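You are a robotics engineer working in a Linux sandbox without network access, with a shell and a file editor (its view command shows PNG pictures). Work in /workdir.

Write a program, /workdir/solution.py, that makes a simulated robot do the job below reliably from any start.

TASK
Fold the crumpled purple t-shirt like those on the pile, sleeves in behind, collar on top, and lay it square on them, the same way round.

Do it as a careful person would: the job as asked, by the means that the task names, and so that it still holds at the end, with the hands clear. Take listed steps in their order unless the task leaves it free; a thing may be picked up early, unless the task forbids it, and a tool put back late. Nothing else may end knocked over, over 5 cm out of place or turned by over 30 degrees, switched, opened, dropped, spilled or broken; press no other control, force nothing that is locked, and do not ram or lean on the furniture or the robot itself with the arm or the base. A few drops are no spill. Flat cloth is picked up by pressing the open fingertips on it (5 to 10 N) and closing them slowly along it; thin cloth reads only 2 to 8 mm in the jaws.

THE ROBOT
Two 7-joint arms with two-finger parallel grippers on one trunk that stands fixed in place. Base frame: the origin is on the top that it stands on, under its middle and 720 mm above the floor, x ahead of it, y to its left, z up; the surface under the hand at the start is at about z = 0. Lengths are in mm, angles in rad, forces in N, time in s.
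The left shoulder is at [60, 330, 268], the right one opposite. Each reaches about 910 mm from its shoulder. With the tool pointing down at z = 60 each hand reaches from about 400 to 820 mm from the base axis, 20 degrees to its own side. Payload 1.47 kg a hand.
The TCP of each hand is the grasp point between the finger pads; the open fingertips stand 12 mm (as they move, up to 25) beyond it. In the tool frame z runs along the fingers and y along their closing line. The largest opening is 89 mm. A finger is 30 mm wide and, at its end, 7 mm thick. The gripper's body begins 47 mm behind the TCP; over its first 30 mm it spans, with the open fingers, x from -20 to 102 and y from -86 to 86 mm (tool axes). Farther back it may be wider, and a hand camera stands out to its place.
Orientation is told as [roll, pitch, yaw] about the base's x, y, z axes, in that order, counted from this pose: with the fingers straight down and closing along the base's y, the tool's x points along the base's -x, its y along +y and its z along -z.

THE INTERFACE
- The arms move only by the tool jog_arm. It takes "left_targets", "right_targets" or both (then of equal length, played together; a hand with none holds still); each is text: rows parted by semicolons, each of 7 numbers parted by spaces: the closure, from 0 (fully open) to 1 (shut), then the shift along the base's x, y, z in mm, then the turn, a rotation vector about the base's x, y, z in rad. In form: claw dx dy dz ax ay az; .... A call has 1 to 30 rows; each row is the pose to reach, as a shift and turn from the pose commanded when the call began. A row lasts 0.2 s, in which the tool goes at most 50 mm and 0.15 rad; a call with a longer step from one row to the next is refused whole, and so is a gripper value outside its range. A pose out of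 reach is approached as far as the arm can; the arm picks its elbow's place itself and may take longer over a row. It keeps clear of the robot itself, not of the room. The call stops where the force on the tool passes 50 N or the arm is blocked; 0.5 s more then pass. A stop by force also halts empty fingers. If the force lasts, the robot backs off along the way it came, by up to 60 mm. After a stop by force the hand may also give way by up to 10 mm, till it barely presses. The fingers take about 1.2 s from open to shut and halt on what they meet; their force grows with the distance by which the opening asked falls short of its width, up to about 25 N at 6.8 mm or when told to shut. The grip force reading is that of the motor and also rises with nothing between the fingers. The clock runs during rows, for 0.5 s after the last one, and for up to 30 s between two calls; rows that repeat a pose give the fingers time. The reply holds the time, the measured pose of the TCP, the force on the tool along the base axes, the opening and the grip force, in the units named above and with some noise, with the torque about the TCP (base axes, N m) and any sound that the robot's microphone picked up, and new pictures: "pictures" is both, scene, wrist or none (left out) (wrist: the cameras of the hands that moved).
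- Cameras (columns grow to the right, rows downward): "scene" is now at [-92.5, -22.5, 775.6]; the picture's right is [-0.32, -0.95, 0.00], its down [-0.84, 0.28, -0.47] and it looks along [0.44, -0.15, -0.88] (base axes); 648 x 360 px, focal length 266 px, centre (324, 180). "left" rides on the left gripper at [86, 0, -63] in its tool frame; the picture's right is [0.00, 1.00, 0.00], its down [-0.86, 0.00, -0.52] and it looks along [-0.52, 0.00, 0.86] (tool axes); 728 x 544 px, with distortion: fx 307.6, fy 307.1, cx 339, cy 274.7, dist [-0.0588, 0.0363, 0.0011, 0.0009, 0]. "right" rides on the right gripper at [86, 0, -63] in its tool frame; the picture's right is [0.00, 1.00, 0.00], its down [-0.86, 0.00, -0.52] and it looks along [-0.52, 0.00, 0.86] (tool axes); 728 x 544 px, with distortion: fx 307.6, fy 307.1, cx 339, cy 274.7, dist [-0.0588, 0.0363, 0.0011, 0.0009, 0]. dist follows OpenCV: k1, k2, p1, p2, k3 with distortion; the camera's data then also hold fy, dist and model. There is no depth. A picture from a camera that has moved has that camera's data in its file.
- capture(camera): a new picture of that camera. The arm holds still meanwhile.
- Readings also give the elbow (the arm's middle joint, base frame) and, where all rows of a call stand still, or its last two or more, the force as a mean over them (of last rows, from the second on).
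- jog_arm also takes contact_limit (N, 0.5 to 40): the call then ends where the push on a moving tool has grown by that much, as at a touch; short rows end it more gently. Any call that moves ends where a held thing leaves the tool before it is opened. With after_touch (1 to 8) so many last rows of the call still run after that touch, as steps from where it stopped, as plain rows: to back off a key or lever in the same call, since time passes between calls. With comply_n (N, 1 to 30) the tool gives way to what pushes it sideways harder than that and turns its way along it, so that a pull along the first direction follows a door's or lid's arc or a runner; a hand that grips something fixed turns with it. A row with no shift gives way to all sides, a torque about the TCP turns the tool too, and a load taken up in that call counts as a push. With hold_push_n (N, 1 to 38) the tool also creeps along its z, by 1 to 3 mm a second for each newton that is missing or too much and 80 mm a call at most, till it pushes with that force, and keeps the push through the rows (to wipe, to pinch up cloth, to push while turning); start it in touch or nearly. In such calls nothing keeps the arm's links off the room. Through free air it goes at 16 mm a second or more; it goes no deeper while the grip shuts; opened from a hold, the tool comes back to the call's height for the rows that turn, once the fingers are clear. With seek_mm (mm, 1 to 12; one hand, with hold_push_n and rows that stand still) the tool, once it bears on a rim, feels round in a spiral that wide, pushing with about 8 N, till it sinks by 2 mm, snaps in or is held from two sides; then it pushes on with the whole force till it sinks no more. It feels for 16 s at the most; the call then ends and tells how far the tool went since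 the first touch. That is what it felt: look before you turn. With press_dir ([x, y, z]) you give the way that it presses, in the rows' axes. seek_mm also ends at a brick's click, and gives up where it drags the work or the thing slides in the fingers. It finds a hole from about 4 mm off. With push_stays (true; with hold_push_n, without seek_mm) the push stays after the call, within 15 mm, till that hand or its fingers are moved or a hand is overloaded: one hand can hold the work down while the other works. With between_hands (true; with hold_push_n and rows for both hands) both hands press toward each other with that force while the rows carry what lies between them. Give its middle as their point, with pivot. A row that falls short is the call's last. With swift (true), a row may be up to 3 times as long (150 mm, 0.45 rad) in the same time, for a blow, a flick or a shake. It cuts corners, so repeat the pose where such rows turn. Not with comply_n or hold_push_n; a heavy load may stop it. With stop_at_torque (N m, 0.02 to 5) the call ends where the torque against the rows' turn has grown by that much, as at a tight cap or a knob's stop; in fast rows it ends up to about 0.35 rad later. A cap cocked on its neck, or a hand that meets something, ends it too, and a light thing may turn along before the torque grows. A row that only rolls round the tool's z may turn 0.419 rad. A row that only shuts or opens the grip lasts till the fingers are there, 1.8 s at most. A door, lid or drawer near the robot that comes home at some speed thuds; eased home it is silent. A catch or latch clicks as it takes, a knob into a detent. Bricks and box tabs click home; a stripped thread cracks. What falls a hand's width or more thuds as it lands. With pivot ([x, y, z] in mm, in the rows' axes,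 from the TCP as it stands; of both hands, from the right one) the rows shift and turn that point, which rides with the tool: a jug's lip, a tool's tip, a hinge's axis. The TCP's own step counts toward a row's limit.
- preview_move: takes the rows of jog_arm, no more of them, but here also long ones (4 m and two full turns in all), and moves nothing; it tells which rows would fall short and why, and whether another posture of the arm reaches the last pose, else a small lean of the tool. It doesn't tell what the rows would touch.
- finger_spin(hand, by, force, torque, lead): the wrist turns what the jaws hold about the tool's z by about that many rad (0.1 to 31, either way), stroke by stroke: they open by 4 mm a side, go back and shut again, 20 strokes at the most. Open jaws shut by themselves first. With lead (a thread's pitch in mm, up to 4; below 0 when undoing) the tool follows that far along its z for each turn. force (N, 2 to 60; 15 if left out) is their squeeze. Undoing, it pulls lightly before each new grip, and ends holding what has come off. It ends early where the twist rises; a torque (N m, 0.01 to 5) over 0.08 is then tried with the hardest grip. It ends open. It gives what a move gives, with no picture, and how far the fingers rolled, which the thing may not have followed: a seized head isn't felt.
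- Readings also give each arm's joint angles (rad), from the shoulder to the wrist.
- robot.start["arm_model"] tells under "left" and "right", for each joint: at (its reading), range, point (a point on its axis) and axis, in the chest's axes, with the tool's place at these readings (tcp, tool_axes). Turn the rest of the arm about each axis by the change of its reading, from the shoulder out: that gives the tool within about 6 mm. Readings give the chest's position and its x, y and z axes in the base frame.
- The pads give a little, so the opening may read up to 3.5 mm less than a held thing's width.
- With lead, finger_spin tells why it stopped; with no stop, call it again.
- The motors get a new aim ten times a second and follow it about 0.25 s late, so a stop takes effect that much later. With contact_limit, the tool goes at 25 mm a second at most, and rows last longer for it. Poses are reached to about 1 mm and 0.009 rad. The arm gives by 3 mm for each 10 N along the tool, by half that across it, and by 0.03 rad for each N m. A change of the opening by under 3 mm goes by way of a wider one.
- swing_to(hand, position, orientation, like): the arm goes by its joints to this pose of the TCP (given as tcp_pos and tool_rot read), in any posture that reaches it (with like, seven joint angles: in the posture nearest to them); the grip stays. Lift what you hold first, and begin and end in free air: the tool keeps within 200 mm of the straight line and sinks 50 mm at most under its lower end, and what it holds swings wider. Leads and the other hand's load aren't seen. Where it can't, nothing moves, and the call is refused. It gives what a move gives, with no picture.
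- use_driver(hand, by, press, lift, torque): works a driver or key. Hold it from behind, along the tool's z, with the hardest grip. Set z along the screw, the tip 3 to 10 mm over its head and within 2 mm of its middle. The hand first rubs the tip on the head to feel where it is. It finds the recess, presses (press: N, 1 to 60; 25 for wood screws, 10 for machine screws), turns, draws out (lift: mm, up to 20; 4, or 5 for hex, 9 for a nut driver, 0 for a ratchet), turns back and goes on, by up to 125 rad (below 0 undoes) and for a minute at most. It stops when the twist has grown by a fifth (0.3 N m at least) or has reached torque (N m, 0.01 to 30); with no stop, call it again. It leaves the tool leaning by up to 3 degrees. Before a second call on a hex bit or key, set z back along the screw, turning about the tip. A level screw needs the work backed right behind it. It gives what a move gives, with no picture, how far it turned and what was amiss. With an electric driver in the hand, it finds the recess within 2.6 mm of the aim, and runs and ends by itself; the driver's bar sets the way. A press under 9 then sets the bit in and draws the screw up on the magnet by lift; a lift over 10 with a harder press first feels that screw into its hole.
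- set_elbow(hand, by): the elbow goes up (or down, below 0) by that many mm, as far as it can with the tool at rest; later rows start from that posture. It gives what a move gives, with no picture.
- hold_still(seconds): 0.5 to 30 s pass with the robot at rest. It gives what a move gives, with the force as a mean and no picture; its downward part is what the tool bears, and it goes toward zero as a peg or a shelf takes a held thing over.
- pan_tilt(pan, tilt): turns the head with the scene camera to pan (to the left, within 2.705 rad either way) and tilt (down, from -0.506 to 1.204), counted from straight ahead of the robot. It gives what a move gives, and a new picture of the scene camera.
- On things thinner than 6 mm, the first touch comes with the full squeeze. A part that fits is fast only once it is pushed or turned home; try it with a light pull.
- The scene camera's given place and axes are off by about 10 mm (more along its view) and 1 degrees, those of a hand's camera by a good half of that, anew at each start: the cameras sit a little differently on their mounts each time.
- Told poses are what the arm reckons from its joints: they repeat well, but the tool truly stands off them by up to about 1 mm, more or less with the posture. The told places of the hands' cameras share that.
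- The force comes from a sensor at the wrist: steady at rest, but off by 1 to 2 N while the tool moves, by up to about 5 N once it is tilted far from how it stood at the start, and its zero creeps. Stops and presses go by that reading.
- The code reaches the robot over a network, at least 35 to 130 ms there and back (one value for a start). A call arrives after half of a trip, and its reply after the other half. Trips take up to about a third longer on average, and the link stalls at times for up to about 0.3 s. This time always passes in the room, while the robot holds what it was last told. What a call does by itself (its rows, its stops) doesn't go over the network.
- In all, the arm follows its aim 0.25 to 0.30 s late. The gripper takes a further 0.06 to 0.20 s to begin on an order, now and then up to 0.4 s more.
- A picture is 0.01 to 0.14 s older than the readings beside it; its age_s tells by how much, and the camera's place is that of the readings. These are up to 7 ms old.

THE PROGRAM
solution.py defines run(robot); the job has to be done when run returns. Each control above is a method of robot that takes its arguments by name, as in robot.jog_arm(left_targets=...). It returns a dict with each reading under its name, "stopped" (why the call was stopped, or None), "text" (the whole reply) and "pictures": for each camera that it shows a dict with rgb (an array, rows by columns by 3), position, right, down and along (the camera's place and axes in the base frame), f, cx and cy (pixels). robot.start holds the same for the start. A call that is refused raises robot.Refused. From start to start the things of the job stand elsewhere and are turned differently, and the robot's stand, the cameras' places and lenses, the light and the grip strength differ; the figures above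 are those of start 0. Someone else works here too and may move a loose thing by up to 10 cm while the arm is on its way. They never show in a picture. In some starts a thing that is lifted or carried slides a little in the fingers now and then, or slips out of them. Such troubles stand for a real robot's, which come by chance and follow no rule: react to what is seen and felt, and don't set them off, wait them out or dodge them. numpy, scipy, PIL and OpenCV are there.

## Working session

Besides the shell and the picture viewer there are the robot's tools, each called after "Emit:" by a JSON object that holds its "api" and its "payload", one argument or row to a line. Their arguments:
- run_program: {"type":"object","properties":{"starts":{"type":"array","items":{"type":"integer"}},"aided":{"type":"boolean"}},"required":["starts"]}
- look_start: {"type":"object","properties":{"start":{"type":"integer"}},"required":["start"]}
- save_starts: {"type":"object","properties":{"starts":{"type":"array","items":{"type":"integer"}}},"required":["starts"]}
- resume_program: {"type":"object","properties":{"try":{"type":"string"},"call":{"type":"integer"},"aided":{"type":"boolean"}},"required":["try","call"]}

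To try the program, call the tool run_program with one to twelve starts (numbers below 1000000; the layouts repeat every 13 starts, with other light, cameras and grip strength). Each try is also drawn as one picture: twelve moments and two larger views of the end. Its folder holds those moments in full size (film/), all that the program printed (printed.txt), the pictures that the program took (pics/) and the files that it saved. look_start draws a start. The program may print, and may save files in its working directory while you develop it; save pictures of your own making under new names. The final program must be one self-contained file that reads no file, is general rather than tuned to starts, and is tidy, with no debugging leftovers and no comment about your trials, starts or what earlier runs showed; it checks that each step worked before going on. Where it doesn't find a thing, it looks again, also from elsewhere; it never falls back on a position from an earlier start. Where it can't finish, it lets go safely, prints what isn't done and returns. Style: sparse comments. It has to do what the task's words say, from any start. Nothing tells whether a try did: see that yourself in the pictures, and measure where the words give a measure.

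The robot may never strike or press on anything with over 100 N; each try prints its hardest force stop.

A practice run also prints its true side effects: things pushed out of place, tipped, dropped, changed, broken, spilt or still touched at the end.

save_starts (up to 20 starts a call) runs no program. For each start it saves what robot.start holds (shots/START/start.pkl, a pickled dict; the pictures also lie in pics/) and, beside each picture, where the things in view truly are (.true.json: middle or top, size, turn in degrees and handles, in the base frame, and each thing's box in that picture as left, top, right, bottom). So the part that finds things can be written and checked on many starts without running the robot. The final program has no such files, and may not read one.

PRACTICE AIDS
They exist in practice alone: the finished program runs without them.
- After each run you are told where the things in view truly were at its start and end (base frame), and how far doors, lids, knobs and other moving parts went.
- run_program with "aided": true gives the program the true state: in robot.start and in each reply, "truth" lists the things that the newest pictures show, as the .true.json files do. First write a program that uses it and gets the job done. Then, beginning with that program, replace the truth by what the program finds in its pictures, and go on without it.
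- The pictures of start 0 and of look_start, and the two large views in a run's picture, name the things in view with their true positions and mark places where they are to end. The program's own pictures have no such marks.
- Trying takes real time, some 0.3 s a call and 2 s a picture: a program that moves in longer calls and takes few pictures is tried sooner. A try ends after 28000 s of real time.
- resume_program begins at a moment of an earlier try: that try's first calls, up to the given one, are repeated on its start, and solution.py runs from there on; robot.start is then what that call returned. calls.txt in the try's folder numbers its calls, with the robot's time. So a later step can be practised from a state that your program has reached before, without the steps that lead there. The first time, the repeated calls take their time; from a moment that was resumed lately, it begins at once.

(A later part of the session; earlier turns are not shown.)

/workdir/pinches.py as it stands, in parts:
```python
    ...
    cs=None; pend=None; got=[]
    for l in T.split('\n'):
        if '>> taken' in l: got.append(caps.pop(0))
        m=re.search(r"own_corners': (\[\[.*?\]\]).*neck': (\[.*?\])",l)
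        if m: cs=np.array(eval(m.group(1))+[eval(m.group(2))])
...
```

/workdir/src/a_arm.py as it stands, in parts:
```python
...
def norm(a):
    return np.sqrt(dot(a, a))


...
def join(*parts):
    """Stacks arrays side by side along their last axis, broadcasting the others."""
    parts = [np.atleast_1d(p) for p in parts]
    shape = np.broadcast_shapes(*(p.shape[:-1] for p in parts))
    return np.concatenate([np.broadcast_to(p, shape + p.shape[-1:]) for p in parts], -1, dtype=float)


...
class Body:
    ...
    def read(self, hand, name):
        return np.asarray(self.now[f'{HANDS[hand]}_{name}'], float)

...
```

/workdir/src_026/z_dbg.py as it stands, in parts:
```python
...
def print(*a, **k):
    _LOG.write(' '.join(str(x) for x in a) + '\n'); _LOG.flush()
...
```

```bash
cd /workdir; cat > shk.py <<'E'
import glob,re,sys,numpy as np
for d in sorted(glob.glob('runs/%s_start*'%sys.argv[1])):
    t=None; out=[]; js=[]; snaps=[]
    for l in open(d+'/log.txt'):
        if l.startswith('   truth {'): t=eval(l[9:])
        if l.startswith('VIEW'): js=[]; t0=t; snaps=[]
        if 'jog_arm' in l and l[0]=='#': js.append(np.array([eval(a) for a in re.findall(r'[LR] (\[.*?\]) g',l)]))
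        if l.startswith('SNAP'): snaps.append(np.array([p[2] for p in t['own_corners']+[t['neck']]]))
        if l.startswith(('find_shoulders [','find_hem [')): out.append('**'+l[5:8].upper()+'**')
        if l.startswith(('a move','a pinch','the shirt','a swing')): out.append('!!'+l.strip()[:40])
        if l.startswith('DID'):
            k=l.split()[1]; C=np.array(t0['own_corners']+[t0['neck']])[:,:2]; nm=lambda x:'HHSSN'[x.argmin()] if x.min()<60 else 'hhssn'[x.argmin()]
            if k=='spread':
                D=np.linalg.norm(js[1][:,None,:2]-C,axis=2)
                out.append('%s(%d>%d d%d%s)'%(''.join(map(nm,D)),np.linalg.norm(js[1][0]-js[1][1]),np.linalg.norm(js[-3][0]-js[-3][1]),np.abs(snaps[1]-snaps[0]).max(),' P%d'%np.abs(snaps[2]-snaps[1]).max() if len(snaps)>2 else ''))
            elif k=='trail':
                j=js[1]; out.append('t'+nm(np.linalg.norm(j[j[:,2].argmin(),:2]-C,axis=1)))
    print(d[14:],' '.join(out))
E
python shk.py 029
```

```text
104 tS SS(483>526 d2 P20) **SHO** **HEM** th hS(479>524 d7 P11) tS SS(469>513 d4 P29) **HEM** th hN(456>515 d26 P23) tS SS(498>526 d2) **HEM** th hs(472>519 d11) tS
105 tS SS(491>540 d2) **SHO** **HEM** tH SH(525>546 d3 P1) **SHO** tS SH(474>544 d3 P0) **SHO** tS SS(461>490 d2) **HEM** th HS(442>518 d9 P26) tS SS(507>546 d2 P11) **HEM** SH(514>541 d9 P1) **SHO**
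106 tS SS(499>535 d5 P22) **HEM** SS(484>524 d7 P9) **HEM** !!a move was stopped: stopped in row 25 (r tN tS hs(456>485 d12) ts Nh(472>521 d18) tS SH(504>545 d8) **SHO** SS(429>468 d4 P6) **SHO** **HEM** HS(516>542 d4) **SHO**
107 tS SS(482>489 d61) tH Hs(462>491 d4) tS SH(522>545 d38) **SHO** tS HS(484>512 d7) **SHO** tS SS(446>494 d3) **HEM** th hN(443>469 d8) tS
112 tS HS(492>541 d4 P0) **SHO** tS HS(532>543 d8 P1) **SHO** tS HS(487>517 d7) **SHO** !!a move fell short **SHO** !!a move fell short **SHO** !!a move fell short **SHO** !!a move fell short **SHO** ts SH(461>510 d9) **SHO** tH SH(508>542 d8) **SHO** tS HS(507>544 d10) **SHO**
120 tS SS(464>524 d5 P30) **HEM** th hN(446>502 d11 P17) tS HS(491>518 d92) ts SH(482>539 d17 P22)
127 tS SS(484>512 d274) **HEM** th hs(467>494 d28) **HEM** ts HN(480>507 d24) th HN(472>500 d76) tH HS(483>510 d93) tS HN(459>521 d32 P9)
133 tS SS(492>517 d2) **HEM** tH HN(503>545 d8 P0) tH HS(498>540 d4 P11) tS SH(469>498 d3) **SHO** ts HS(492>517 d11) tS SH(490>531 d4 P8) **SHO** tS
140 tS SS(489>517 d3) **HEM** th hn(471>513 d7 P10) **HEM** ts HN(472>513 d8 P17) tS HS(472>527 d4 P22) !!a move was stopped: stopped in row 23 (r th tS SH(476>504 d7) th
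146 tS HS(481>521 d4 P8) **SHO** SS(411>455 d12 P13) th tS HS(490>530 d6 P9) tS tS HS(502>527 d3 P0) **SHO** tH SH(483>522 d5 P11) ts sH(483>522 d4 P10)
153 tS SS(491>532 d193 P18) tH HS(504>510 d8) !!a pinch caught too little cloth th SH(478>540 d7 P10) tS SH(509>545 d3 P6) th NH(462>504 d56 P8) tS SH(480>538 d127 P20)
166 tS HS(524>545 d9) **SHO** SS(471>502 d3) th hN(446>468 d5 P8) tS HS(525>546 d6 P1) **SHO** tS SH(521>545 d7 P1) **SHO** ts SH(477>539 d4 P11) tH
```

```bash
cd /workdir && grep -h -B3 -A1 "^a move" runs/029_start112/log.txt | cut -c1-330 | head -24; grep -h -B2 "^a move" runs/029_start106/log.txt runs/029_start140/log.txt | cut -c1-400; echo; grep -v "truth" runs/029_start120/log.txt | grep -n "DID\|VIEW" | tail -4; sed -i "s/if '>> taken' in l: got.append(caps.pop(0))/if '>> taken' in l and 'capture' in prev and not skip(l): got.append(caps.pop(0))/" pinches.py; grep -m3 -B1 ">> taken" runs/029_start120/log.txt | cut -c1-200;  grep -m2 -B4 "SNAP two wag" runs/029_start120/log.txt | cut -c1-200; git status 2>/dev/null | head -1
```

```text
   truth pile [573.0, -67.0, 10.0] 134.0
#147 jog_arm real 1 t=338.5 L [193.0, -143.9, 187.1] g44.4 F[-0.1, 0.2, 0.1] q3=0.05 q7=-0.69 R [339.8, -429.7, 524.4] g31.2 F[0.0, -0.3, -0.2] q3=0.01 q7=-0.34 
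   >> left hand out of reach, approached as far as the arm can: row 1 (row 1: the arm would meet the other arm; short by 34.0 mm and 0.0 rad)
a move fell short
#148 swing_to real 1 t=340.4 L [411.1, 149.2, 270.9] g44.4 F[-0.2, -0.2, 0.4] q3=0.01 q7=-0.52 R [340.0, -429.5, 524.4] g31.2 F[0.0, -0.2, -0.2] q3=0.01 q7=-0.34 
--
   truth pile [573.0, -67.0, 10.0] 134.0
#158 jog_arm real 1 t=355.4 L [193.9, -143.6, 185.5] g44.4 F[-0.5, 0.1, 0.4] q3=0.05 q7=-0.70 R [340.0, -429.5, 524.8] g31.2 F[-0.3, -0.5, -0.1] q3=0.00 q7=-0.34 
   >> left hand out of reach, approached as far as the arm can: row 1 (row 1: the arm would meet the other arm; short by 33.0 mm and 0.0 rad)
a move fell short
#159 swing_to real 1 t=357.4 L [410.7, 149.4, 270.3] g44.4 F[-0.3, -0.1, 0.1] q3=0.01 q7=-0.53 R [340.2, -429.2, 524.8] g31.2 F[0.3, -0.6, -0.3] q3=0.00 q7=-0.34 
--
   truth pile [573.0, -67.0, 10.0] 134.0
#169 jog_arm real 1 t=371.9 L [193.2, -144.2, 190.1] g44.4 F[-0.2, 0.0, 0.4] q3=0.03 q7=-0.68 R [340.3, -430.0, 524.9] g31.2 F[0.3, -0.2, -0.4] q3=0.00 q7=-0.35 
   >> left hand out of reach, approached as far as the arm can: row 1 (row 1: the arm would meet the other arm; short by 37.0 mm and 0.0 rad)
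a move fell short
#170 swing_to real 2 t=374.5 L [410.7, 148.0, 273.1] g44.4 F[-0.2, 0.1, 0.2] q3=0.00 q7=-0.51 R [340.2, -430.0, 524.9] g31.2 F[0.2, -0.1, -0.2] q3=0.00 q7=-0.35 
--
   truth pile [573.0, -67.0, 10.0] 134.0
#180 jog_arm real 1 t=389.2 L [193.1, -145.2, 187.0] g44.4 F[-0.1, 0.1, 0.2] q3=0.06 q7=-0.68 R [339.9, -429.9, 525.3] g31.2 F[0.1, -0.4, -0.3] q3=0.01 q7=-0.35 
   >> left hand out of reach, approached as far as the arm can: row 1 (row 1: the arm would meet the other arm; short by 34.0 mm and 0.0 rad)
a move fell short
#181 swing_to real 2 t=391.8 L [411.2, 147.3, 270.6] g44.4 F[0.0, 0.2, 0.1] q3=0.00 q7=-0.52 R [339.9, -429.9, 525.3] g31.2 F[0.0, -0.4, -0.3] q3=0.01 q7=-0.35 
#93 jog_arm real 35 t=201.7 L [340.1, 430.5, 525.3] g30.7 F[0.1, -0.2, -0.1] q3=-0.00 q7=-0.34 R [453.6, 203.9, 26.5] g1.7 F[-0.2, -0.5, 6.2] q3=0.03 q7=0.56 
#94 jog_arm real 42 t=207.3 L [340.3, 430.0, 525.3] g30.7 F[0.0, -0.5, 0.1] q3=-0.00 q7=-0.34 R [398.6, -232.8, 621.3] g0.0 F[-2.4, -1.4, 1.2] q3=-0.15 q7=0.75 stopped in row 25 (right hand): the held thing left the tool; the commanded pose is now the measured one
a move was stopped: stopped in row 25 (right hand): the held thing left the tool; the commanded pose is now the measured one
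--
#215 jog_arm real 52 t=462.0 L [339.7, 430.1, 524.9] g31.3 F[-0.1, -0.1, 0.1] q3=-0.02 q7=-0.34 R [328.4, 67.6, 26.8] g2.4 F[-0.6, -1.1, 6.1] q3=0.03 q7=0.63 
#216 jog_arm real 42 t=467.1 L [339.8, 429.8, 524.9] g31.3 F[-0.1, -0.2, 0.2] q3=-0.02 q7=-0.34 R [338.9, -224.1, 622.3] g0.3 F[-1.9, -1.7, 1.0] q3=-0.14 q7=0.74 stopped in row 23 (right hand): the held thing left the tool; the commanded pose is now the measured one
a move was stopped: stopped in row 23 (right hand): the held thing left the tool; the commanded pose is now the measured one

225:VIEW find_shirt 375.2 380.2 1
242:DID trail 380.2 422.3 
249:VIEW find_shirt 422.3 431.5 1
277:DID spread 431.5 474.9 
#6 jog_arm real 1 t=15.2 L [339.6, 430.1, 355.0] g44.8 F[-0.1, 0.1, 0.0] q3=-0.01 q7=-0.34 R [340.1, -430.3, 354.9] g44.0 F[0.1, 0.3, -0.3] q3=-0.02 q7=-0.33 
   >> taken
   truth {'own_corners': [[209.0, -94.0, 1.0], [191.0, -112.0, 2.0], [108.0, -128.0, 1.0], [287.0, -185.0, 1.0]], 'neck': [155.0, -211.0, 2.0], 'lies_open': 0.21, 'top_z': 70.0, 'corners': [[72.0, -77
   >> taken
--
#10 swing_to real 1 t=19.5 L [362.8, -20.9, 416.5] g44.8 F[0.2, 0.2, 0.4] q3=0.06 q7=-2.18 R [340.0, -430.5, 354.9] g44.0 F[0.1, 0.3, -0.1] q3=-0.02 q7=-0.33 
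   >> taken
#85 jog_arm real 28 t=184.4 L [250.5, 353.9, 459.9] g2.8 F[-0.7, -2.4, -0.6] q3=0.02 q7=-0.45 R [101.4, -134.3, 459.4] g4.0 F[0.4, 2.5, -0.8] q3=0.26 q7=1.33 
#86 jog_arm real 7 t=185.7 L [250.6, 353.9, 460.0] g2.8 F[-0.6, -2.6, -0.7] q3=0.02 q7=-0.45 R [101.5, -133.9, 460.4] g4.0 F[0.4, 2.3, -0.7] q3=0.26 q7=1.32 
   >> taken
   truth {'own_corners': [[197.0, 238.0, 120.0], [98.0, -77.0, 141.0], [104.0, -135.0, 452.0], [267.0, 349.0, 441.0]], 'neck': [133.0, 110.0, 406.0], 'lies_open': 0.19, 'top_z': 456.0, 'corners': [[23
SNAP two wag
--
#122 jog_arm real 27 t=273.5 L [244.6, 334.3, 459.3] g3.6 F[-0.3, -1.3, -0.1] q3=0.05 q7=-0.36 R [110.7, -120.6, 459.6] g4.0 F[0.4, 1.2, -0.3] q3=0.27 q7=1.26 
#123 jog_arm real 6 t=274.8 L [245.0, 335.5, 460.2] g3.6 F[-0.3, -1.4, 0.0] q3=0.04 q7=-0.36 R [110.4, -120.2, 460.5] g4.0 F[-0.2, 1.6, -0.5] q3=0.27 q7=1.27 
   >> taken
   truth {'own_corners': [[230.0, 260.0, 291.0], [205.0, 291.0, 316.0], [145.0, 43.0, 153.0], [188.0, -85.0, 301.0]], 'neck': [83.0, -90.0, 393.0], 'lies_open': 0.24, 'top_z': 455.0, 'corners': [[223.
SNAP two wag
```

```bash
cd /workdir && sed -i "s/if '>> taken' in l and 'capture' in prev and not skip(l): got.append(caps.pop(0))/if '>> taken' in l: got.append(caps.pop(0))/" pinches.py && python - <<'E'
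s=open('pinches.py').read()
s=s.replace("    for l in T.split('\\n'):\n        if '>> taken' in l: got","    LL=T.split('\\n')\n    for il,l in enumerate(LL):\n        if '>> taken' in l and not any(x.startswith(('SNAP two wag','SNAP pull')) for x in LL[il+1:il+5]): got")
open('pinches.py','w').write(s)
E
python pinches.py v/a.png 029 120,153,127 spread 330 2.1; sed -n 250,290p runs/029_start120/log.txt | cut -c1-260
```

```text
31
#146 swing_to real 1 t=333.0 L [317.6, 16.3, 313.2] g31.2 F[0.0, 0.3, -0.1] q3=0.01 q7=-1.71 R [340.1, -429.5, 525.1] g31.2 F[-0.5, -1.0, -0.2] q3=-0.02 q7=-0.33 
#147 swing_to real 1 t=334.6 L [330.9, 167.8, 431.3] g31.2 F[0.1, 0.2, 0.0] q3=0.00 q7=-2.36 R [340.0, -429.5, 525.1] g31.2 F[-0.4, -0.4, -0.2] q3=-0.02 q7=-0.33 
#148 swing_to real 1 t=336.3 L [330.9, 167.5, 430.9] g31.2 F[0.2, 0.2, -0.2] q3=0.01 q7=-2.36 R [340.6, -430.2, 355.0] g31.2 F[-0.9, -0.9, -0.4] q3=-0.01 q7=-0.34 
   >> taken
   truth {'own_corners': [[370.0, 360.0, -4.0], [316.0, 227.0, 24.0], [216.0, -141.0, 17.0], [298.0, 268.0, 1.0]], 'neck': [177.0, 60.0, 2.0], 'lies_open': 0.45, 'top_z': 33.0, 'corners': [[368.0, 370.0, 2.0], [201.0, -134.0, 6.0], [222.0, -151.0, 18.0], [436.
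   truth pile [508.0, 94.0, 31.0] 137.0
VIEW find_shirt 331.2 336.3 1
find_shoulders None
find_hem None
search 3.18 ground 0.02 [520.  17.] -16 [60.    1.   -1.57 -1.57]
why 
why 
#150 swing_to real 2 t=339.4 L [365.0, 265.5, 312.6] g31.2 F[0.4, 0.0, 0.1] q3=0.02 q7=-1.39 R [340.7, -430.2, 355.2] g31.2 F[-0.6, -0.6, -0.1] q3=-0.01 q7=-0.34 
#151 swing_to real 1 t=341.4 L [364.1, 368.5, 195.1] g31.2 F[0.6, -0.1, 0.0] q3=0.01 q7=-0.41 R [340.7, -430.2, 355.2] g31.2 F[-0.6, -0.8, -0.1] q3=-0.01 q7=-0.34 
#152 swing_to real 1 t=343.1 L [363.9, 368.6, 195.2] g31.2 F[0.2, -0.1, 0.0] q3=0.01 q7=-0.41 R [308.7, -270.0, 274.5] g31.2 F[-0.4, -0.9, 0.0] q3=0.01 q7=0.37 
#153 swing_to real 1 t=344.8 L [363.9, 368.6, 195.2] g31.2 F[-0.1, -0.2, -0.2] q3=0.01 q7=-0.41 R [207.4, -174.0, 194.8] g31.2 F[-0.6, -0.6, -0.1] q3=0.02 q7=1.09 
   >> taken
   truth {'own_corners': [[370.0, 360.0, -4.0], [316.0, 227.0, 24.0], [216.0, -141.0, 17.0], [298.0, 268.0, 1.0]], 'neck': [177.0, 60.0, 2.0], 'lies_open': 0.45, 'top_z': 33.0, 'corners': [[368.0, 370.0, 2.0], [201.0, -134.0, 6.0], [222.0, -151.0, 18.0], [436.
   truth pile [508.0, 94.0, 31.0] 137.0
   truth pile [502.0, 91.0, 10.0] 136.0
#155 jog_arm real 4 t=347.0 L [354.8, 334.3, 29.6] g44.0 F[0.2, 0.1, 0.5] q3=0.08 q7=-0.31 R [217.6, -141.1, 30.4] g44.0 F[-0.6, -0.7, 0.4] q3=0.09 q7=1.10 
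#156 jog_arm real 57 t=354.5 L [355.8, 334.1, 28.6] g3.6 F[-0.6, 0.6, 5.3] q3=0.08 q7=-0.32 R [219.4, -138.6, 29.2] g4.8 F[-0.2, 2.1, 5.7] q3=0.10 q7=1.10 
#157 jog_arm real 38 t=359.4 L [236.7, 347.2, 457.5] g3.6 F[0.1, -0.3, -0.2] q3=-0.03 q7=-0.33 R [102.2, -118.4, 456.1] g4.8 F[-0.6, 0.0, -0.4] q3=0.28 q7=1.28 
#158 jog_arm real 8 t=360.7 L [240.3, 356.2, 459.2] g3.6 F[-0.1, -0.8, -0.2] q3=-0.06 q7=-0.35 R [101.8, -123.8, 460.6] g4.8 F[-0.3, 0.5, -0.4] q3=0.28 q7=1.28 
#159 jog_arm real 9 t=361.9 L [242.6, 366.4, 459.8] g3.6 F[-0.2, -1.3, 0.0] q3=-0.08 q7=-0.38 R [99.1, -133.0, 460.2] g4.8 F[0.3, 1.1, -0.8] q3=0.29 q7=1.27 
#160 pan_tilt real 9 t=363.1 L [242.6, 366.4, 459.8] g3.6 F[-0.2, -1.2, -0.2] q3=-0.08 q7=-0.38 R [99.1, -133.1, 460.1] g4.8 F[0.1, 1.2, -0.9] q3=0.29 q7=1.27 
   truth {'own_corners': [[246.0, 367.0, 402.0], [187.0, 204.0, 338.0], [96.0, -133.0, 452.0], [235.0, 215.0, 125.0]], 'neck': [132.0, -28.0, 212.0], 'lies_open': 0.2, 'top_z': 456.0, 'corners': [[217.0, 369.0, 436.0], [82.0, -129.0, 441.0], [114.0, -140.0, 43
SNAP two 520
#161 jog_arm real 32 t=366.4 L [242.7, 366.3, 459.5] g3.6 F[0.0, -1.5, -0.5] q3=-0.08 q7=-0.38 R [99.5, -133.1, 459.4] g4.8 F[0.5, 0.8, -0.6] q3=0.28 q7=1.29 
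#162 jog_arm real 9 t=367.7 L [242.8, 366.2, 459.4] g3.6 F[-0.1, -1.5, -0.5] q3=-0.08 q7=-0.38 R [98.5, -133.2, 460.3] g4.8 F[-0.1, 1.2, -0.7] q3=0.28 q7=1.29 
   >> taken
   truth {'own_corners': [[251.0, 366.0, 400.0], [167.0, 180.0, 246.0], [96.0, -133.0, 452.0], [228.0, 220.0, 119.0]], 'neck': [131.0, -30.0, 210.0], 'lies_open': 0.18, 'top_z': 457.0, 'corners': [[217.0, 369.0, 436.0], [81.0, -129.0, 441.0], [110.0, -143.0, 4
SNAP two wag
#164 jog_arm real 29 t=372.0 L [493.7, 293.4, 85.0] g3.6 F[-0.4, -0.9, 0.4] q3=0.07 q7=-0.18 R [353.7, -206.2, 84.7] g4.8 F[0.0, 0.9, -0.1] q3=-0.17 q7=0.72 
#165 jog_arm real 15 t=373.7 L [492.7, 294.5, 84.6] g30.8 F[0.1, 0.4, 0.1] q3=0.07 q7=-0.19 R [353.0, -207.8, 84.4] g30.8 F[-0.7, -0.5, -0.4] q3=-0.17 q7=0.72 
#166 jog_arm real 8 t=375.2 L [492.4, 294.1, 194.2] g30.8 F[-0.1, 0.5, -0.2] q3=0.07 q7=-0.20 R [352.0, -206.9, 194.5] g30.8 F[-0.6, -0.5, -0.5] q3=-0.16 q7=0.75 
DID spread 336.3 375.2 
#167 swing_to real 1 t=376.6 L [422.4, 138.5, 298.8] g30.8 F[-0.3, -0.1, -0.1] q3=0.01 q7=0.30 R [352.3, -206.9, 194.5] g30.8 F[-0.6, -0.6, -0.5] q3=-0.16 q7=0.75 
#168 swing_to real 1 t=378.2 L [303.5, 27.8, 402.5] g30.8 F[0.2, 0.3, -0.4] q3=0.03 q7=0.84 R [352.3, -206.9, 194.5] g30.8 F[-0.5, -0.8, -0.3] q3=-0.16 q7=0.75 
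#169 swing_to real 1 t=380.2 L [303.3, 27.7, 402.5] g30.8 F[-0.3, 0.5, -0.2] q3=0.03 q7=0.84 R [339.8, -430.4, 354.8] g30.8 F[-0.6, -0.6, -0.3] q3=-0.01 q7=-0.34 
   >> taken
```

View /workdir/v/a.png

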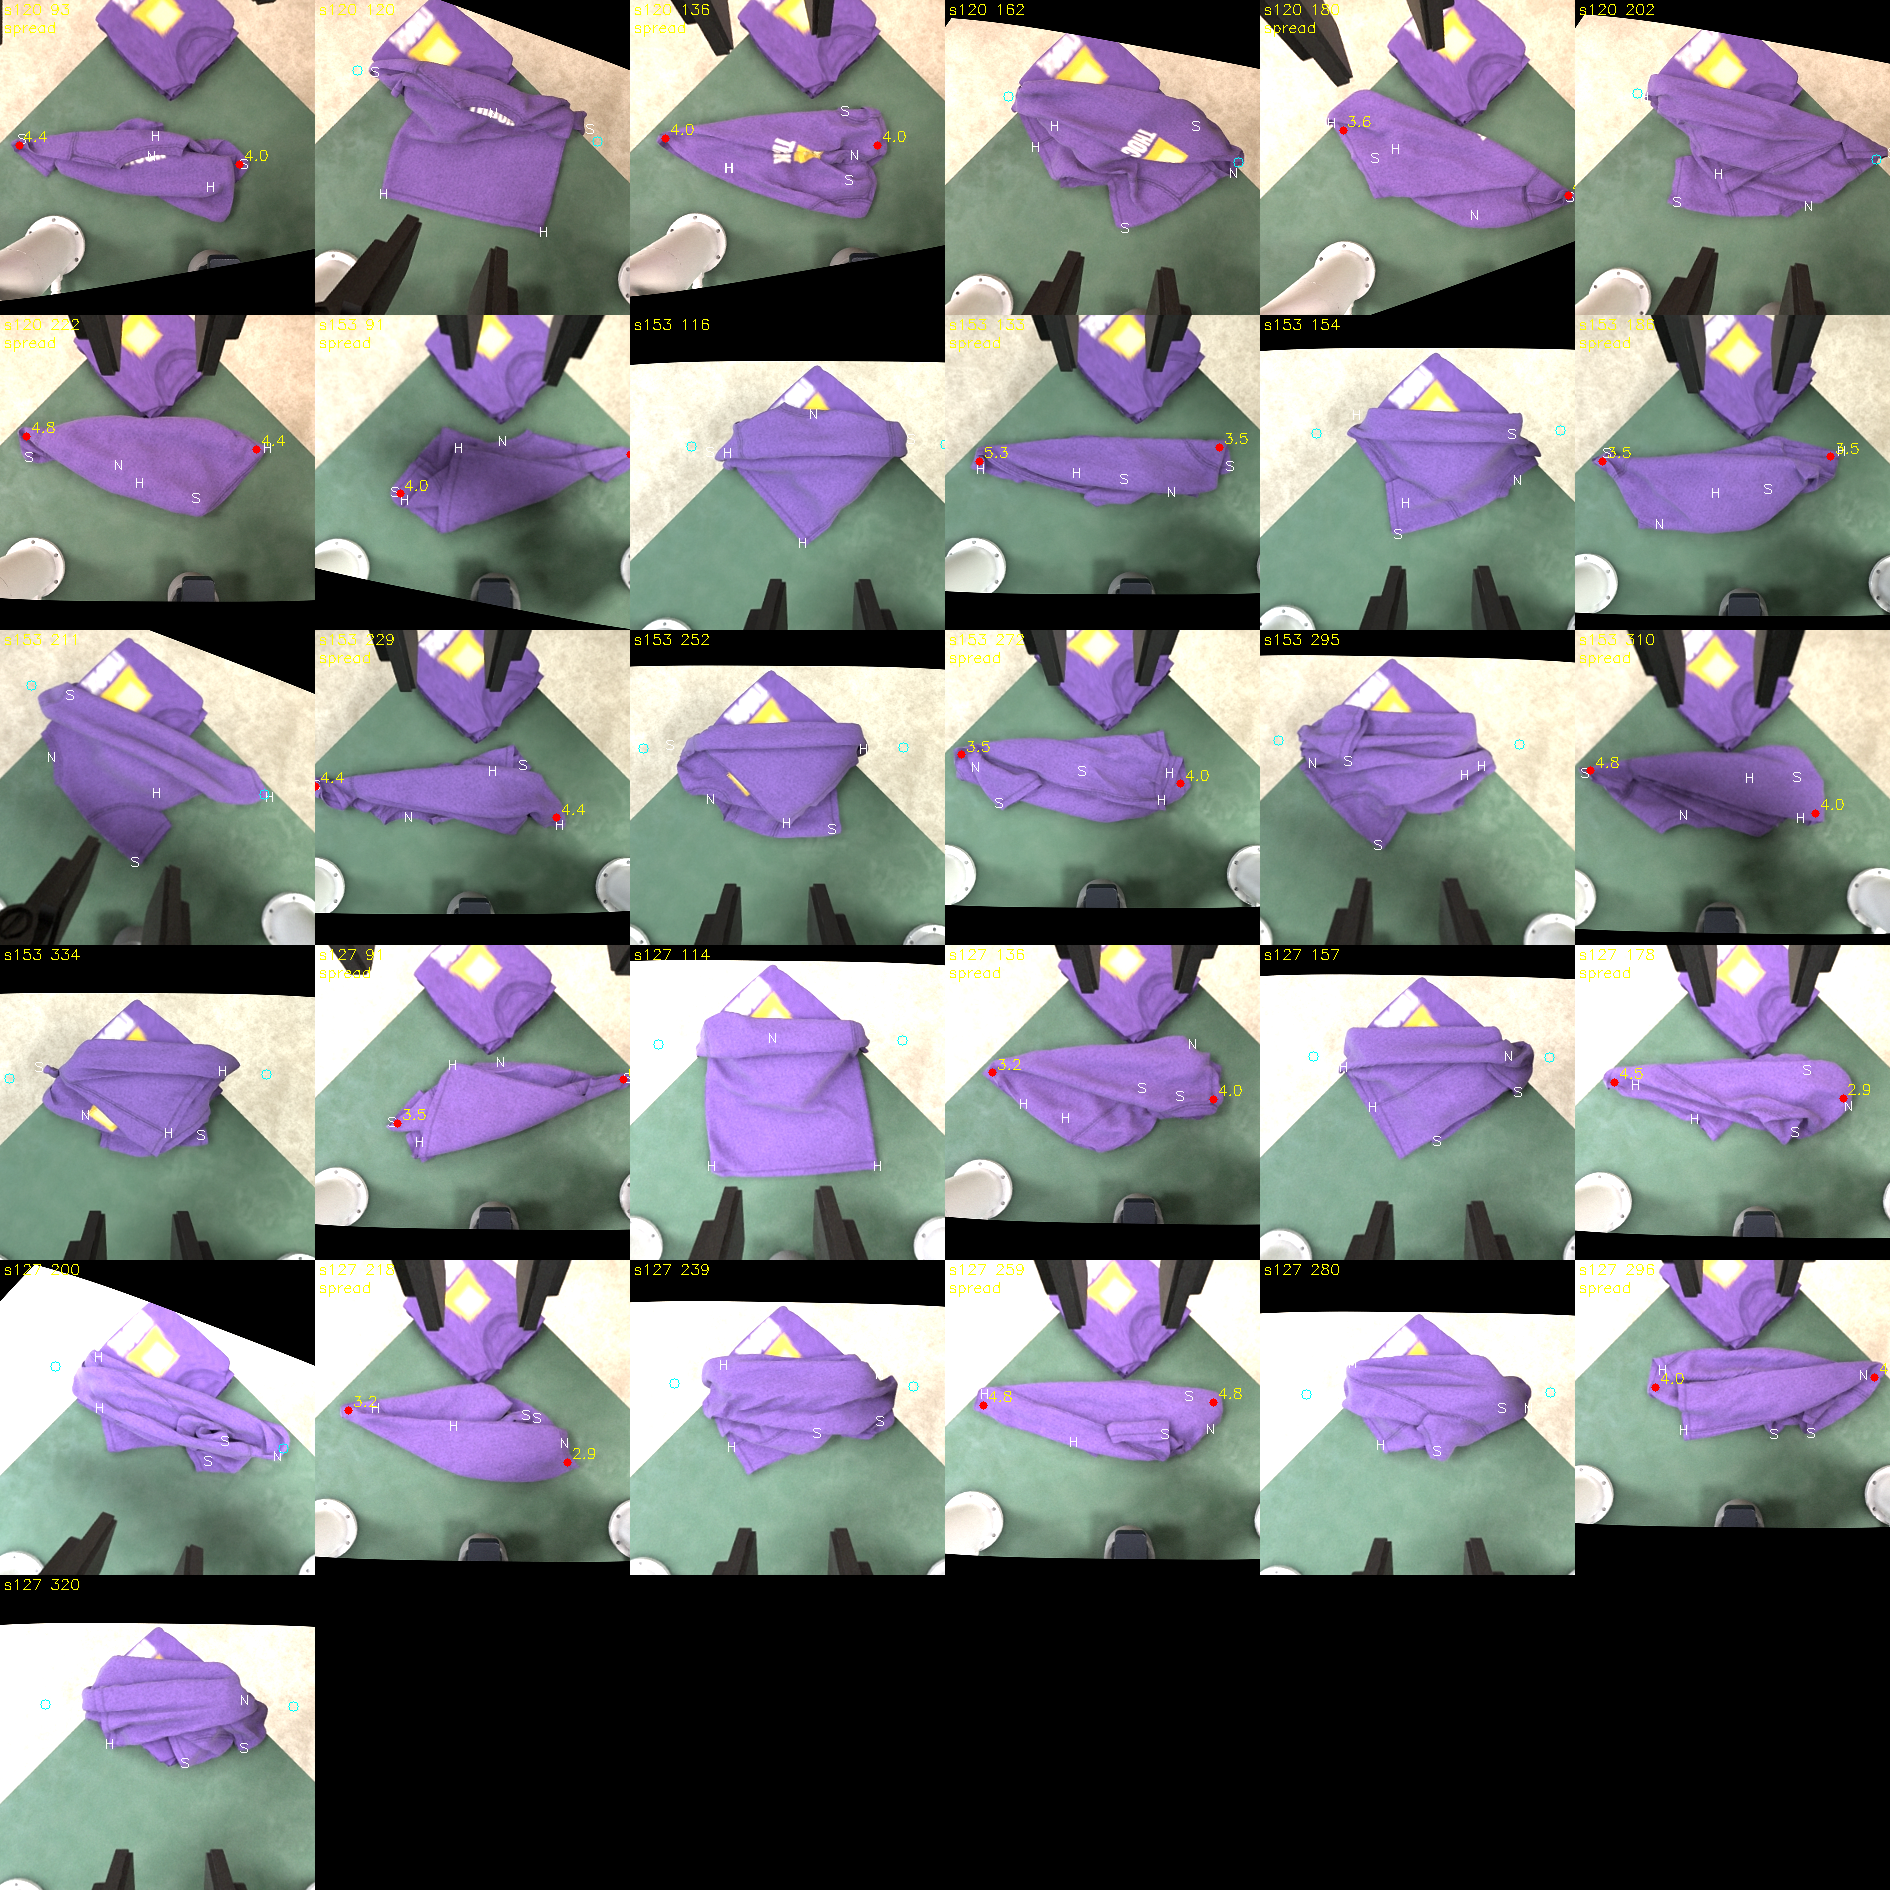

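```bash
cd /workdir && grep -n "DID\|VIEW" runs/029_start120/log.txt | tail -3; n=$(grep -n "DID spread" runs/029_start120/log.txt | tail -1 | cut -d: -f1); sed -n "$((n-26)),$((n+8))p" runs/029_start120/log.txt | sed 's/F\[[^]]*\] q3=[^ ]* //g' | cut -c1-220; ls runs/029_start120/film
```

```text
314:DID trail 380.2 422.3 
322:VIEW find_shirt 422.3 431.5 1
356:DID spread 431.5 474.9 
#191 swing_to real 2 t=439.7 L [336.6, 380.7, 195.1] g30.8 q7=-0.24 R [305.4, -174.9, 195.7] g31.2 q7=0.61 
   >> taken
   truth {'own_corners': [[236.0, 111.0, 1.0], [311.0, -157.0, 12.0], [205.0, -8.0, 1.0], [291.0, 341.0, 16.0]], 'neck': [274.0, 156.0, 10.0], 'lies_open': 0.39, 'top_z': 54.0, 'corners': [[295.0, 352.0, 4.0], [181.0, -3
   truth pile [508.0, 94.0, 31.0] 137.0
   truth pile [502.0, 91.0, 10.0] 136.0
#193 jog_arm real 5 t=442.0 L [334.2, 346.3, 30.2] g44.8 q7=-0.14 R [307.2, -138.7, 29.1] g44.4 q7=0.71 
#194 jog_arm real 68 t=450.0 L [335.5, 345.7, 29.9] g4.8 q7=-0.15 R [309.0, -136.5, 27.4] g4.4 q7=0.71 
#195 jog_arm real 42 t=455.5 L [238.1, 342.8, 456.9] g4.8 q7=-0.28 R [102.0, -113.0, 457.0] g4.4 q7=1.11 
#196 jog_arm real 8 t=456.8 L [241.9, 352.3, 460.2] g4.8 q7=-0.30 R [101.3, -119.5, 459.9] g4.4 q7=1.11 
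#197 jog_arm real 9 t=458.1 L [244.0, 362.0, 459.7] g4.8 q7=-0.33 R [99.0, -128.3, 459.7] g4.4 q7=1.11 
#198 pan_tilt real 9 t=459.2 L [244.8, 362.2, 459.3] g4.8 q7=-0.33 R [99.0, -128.3, 459.7] g4.4 q7=1.11 
   truth {'own_corners': [[186.0, 93.0, 238.0], [104.0, -132.0, 442.0], [83.0, 69.0, 153.0], [203.0, 361.0, 439.0]], 'neck': [196.0, 283.0, 268.0], 'lies_open': 0.27, 'top_z': 453.0, 'corners': [[205.0, 379.0, 430.0], [7
SNAP two 512
#199 jog_arm real 35 t=462.5 L [244.6, 362.1, 459.4] g4.8 q7=-0.33 R [98.7, -128.1, 459.9] g4.4 q7=1.11 
#200 jog_arm real 11 t=463.8 L [244.8, 361.6, 460.3] g4.8 q7=-0.33 R [98.9, -127.8, 459.8] g4.4 q7=1.11 
   >> taken
   truth {'own_corners': [[209.0, 76.0, 221.0], [104.0, -131.0, 442.0], [85.0, 69.0, 149.0], [202.0, 360.0, 439.0]], 'neck': [183.0, 288.0, 268.0], 'lies_open': 0.28, 'top_z': 455.0, 'corners': [[205.0, 378.0, 431.0], [7
SNAP two wag
#202 jog_arm real 14 t=465.8 L [246.2, 369.0, 459.2] g4.8 q7=-0.35 R [96.3, -135.0, 460.8] g3.6 q7=1.11 
#203 jog_arm real 10 t=467.1 L [247.7, 376.1, 459.6] g4.8 q7=-0.36 R [94.4, -140.9, 459.3] g3.6 q7=1.11 
   >> taken
   truth {'own_corners': [[210.0, 75.0, 243.0], [100.0, -145.0, 442.0], [94.0, 64.0, 167.0], [206.0, 374.0, 437.0]], 'neck': [192.0, 288.0, 276.0], 'lies_open': 0.27, 'top_z': 454.0, 'corners': [[202.0, 388.0, 430.0], [6
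SNAP pull 542
#205 jog_arm real 35 t=471.5 L [498.1, 301.7, 84.0] g4.8 q7=-0.23 R [348.9, -216.9, 84.9] g3.6 q7=0.62 
#206 jog_arm real 15 t=473.4 L [498.1, 301.8, 83.5] g30.8 q7=-0.24 R [349.2, -217.0, 84.4] g30.8 q7=0.61 
#207 jog_arm real 8 t=474.9 L [499.0, 303.5, 195.9] g30.8 q7=-0.21 R [347.3, -218.7, 194.9] g30.8 q7=0.60 
DID spread 431.5 474.9 
#208 swing_to real 9 t=477.1 L [429.2, 141.5, 298.7] g30.8 q7=0.29 R [347.6, -218.5, 194.8] g30.8 q7=0.60 
#209 swing_to real 6 t=478.7 L [304.6, 26.2, 401.6] g30.8 q7=0.84 R [347.5, -218.5, 194.7] g30.8 q7=0.60 
#210 swing_to real 22 t=481.4 L [305.3, 26.4, 401.1] g30.8 q7=0.84 R [340.1, -430.1, 354.8] g30.8 q7=-0.34 
   >> taken
   truth {'own_corners': [[126.0, -496.0, -714.0], [66.0, -353.0, -652.0], [376.0, -427.0, -691.0], [316.0, -702.0, -716.0]], 'neck': [386.0, -508.0, -718.0], 'lies_open': 0.36, 'top_z': -632.0, 'corners': [[68.0, -331.0
   truth pile [508.0, 94.0, 31.0] 137.0
   truth pile [502.0, 91.0, 10.0] 136.0
#212 swing_to real 7 t=484.2 L [390.2, 238.4, 378.3] g30.8 q7=0.19 R [340.2, -430.0, 354.7] g30.8 q7=-0.34 
00_0s.png
01_45s.png
02_82s.png
03_140s.png
04_219s.png
05_317s.png
06_412s.png
07_488s.png
08_512s.png
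09_536s.png
10_549s.png
11_602s.png
```

```bash
cd /workdir && grep "^#20[5-9]\|^#210" runs/029_start120/log.txt | cut -c1-220; python - <<'E'
import glob,re
# real time of the swings right after a release: long ones mean that cloth moves
for d in sorted(glob.glob('runs/02[0169]_start*')+glob.glob('runs/01[69]_start*')):
    L=open(d+'/log.txt').read().split('\n')
    for i,l in enumerate(L):
        if l.startswith('DID') and 'make' not in l:
            r=[int(x.split()[3]) for x in L[i+1:i+6] if 'swing_to real' in x]
            if r and max(r[1:]+[0])>9: print(d[5:],l,r)
E
```

```text
#205 jog_arm real 35 t=471.5 L [498.1, 301.7, 84.0] g4.8 F[-1.2, -3.1, 0.0] q3=-0.05 q7=-0.23 R [348.9, -216.9, 84.9] g3.6 F[0.7, 3.6, -0.3] q3=0.13 q7=0.62 
#206 jog_arm real 15 t=473.4 L [498.1, 301.8, 83.5] g30.8 F[0.4, 0.3, -0.4] q3=-0.05 q7=-0.24 R [349.2, -217.0, 84.4] g30.8 F[-0.5, -0.5, 0.0] q3=0.13 q7=0.61 
#207 jog_arm real 8 t=474.9 L [499.0, 303.5, 195.9] g30.8 F[0.4, 0.4, -0.2] q3=-0.05 q7=-0.21 R [347.3, -218.7, 194.9] g30.8 F[0.0, 0.1, -0.2] q3=0.11 q7=0.60 
#208 swing_to real 9 t=477.1 L [429.2, 141.5, 298.7] g30.8 F[-0.2, 0.4, -0.4] q3=-0.00 q7=0.29 R [347.6, -218.5, 194.8] g30.8 F[-0.5, -0.7, -0.5] q3=0.11 q7=0.60 
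#209 swing_to real 6 t=478.7 L [304.6, 26.2, 401.6] g30.8 F[0.1, 0.0, -0.2] q3=0.03 q7=0.84 R [347.5, -218.5, 194.7] g30.8 F[0.0, -0.6, -0.5] q3=0.11 q7=0.60 
#210 swing_to real 22 t=481.4 L [305.3, 26.4, 401.1] g30.8 F[0.6, 0.3, -0.6] q3=0.02 q7=0.84 R [340.1, -430.1, 354.8] g30.8 F[-0.6, -0.7, -0.1] q3=-0.01 q7=-0.34 
029_start120 DID spread 431.5 474.9  [9, 6, 22]
```

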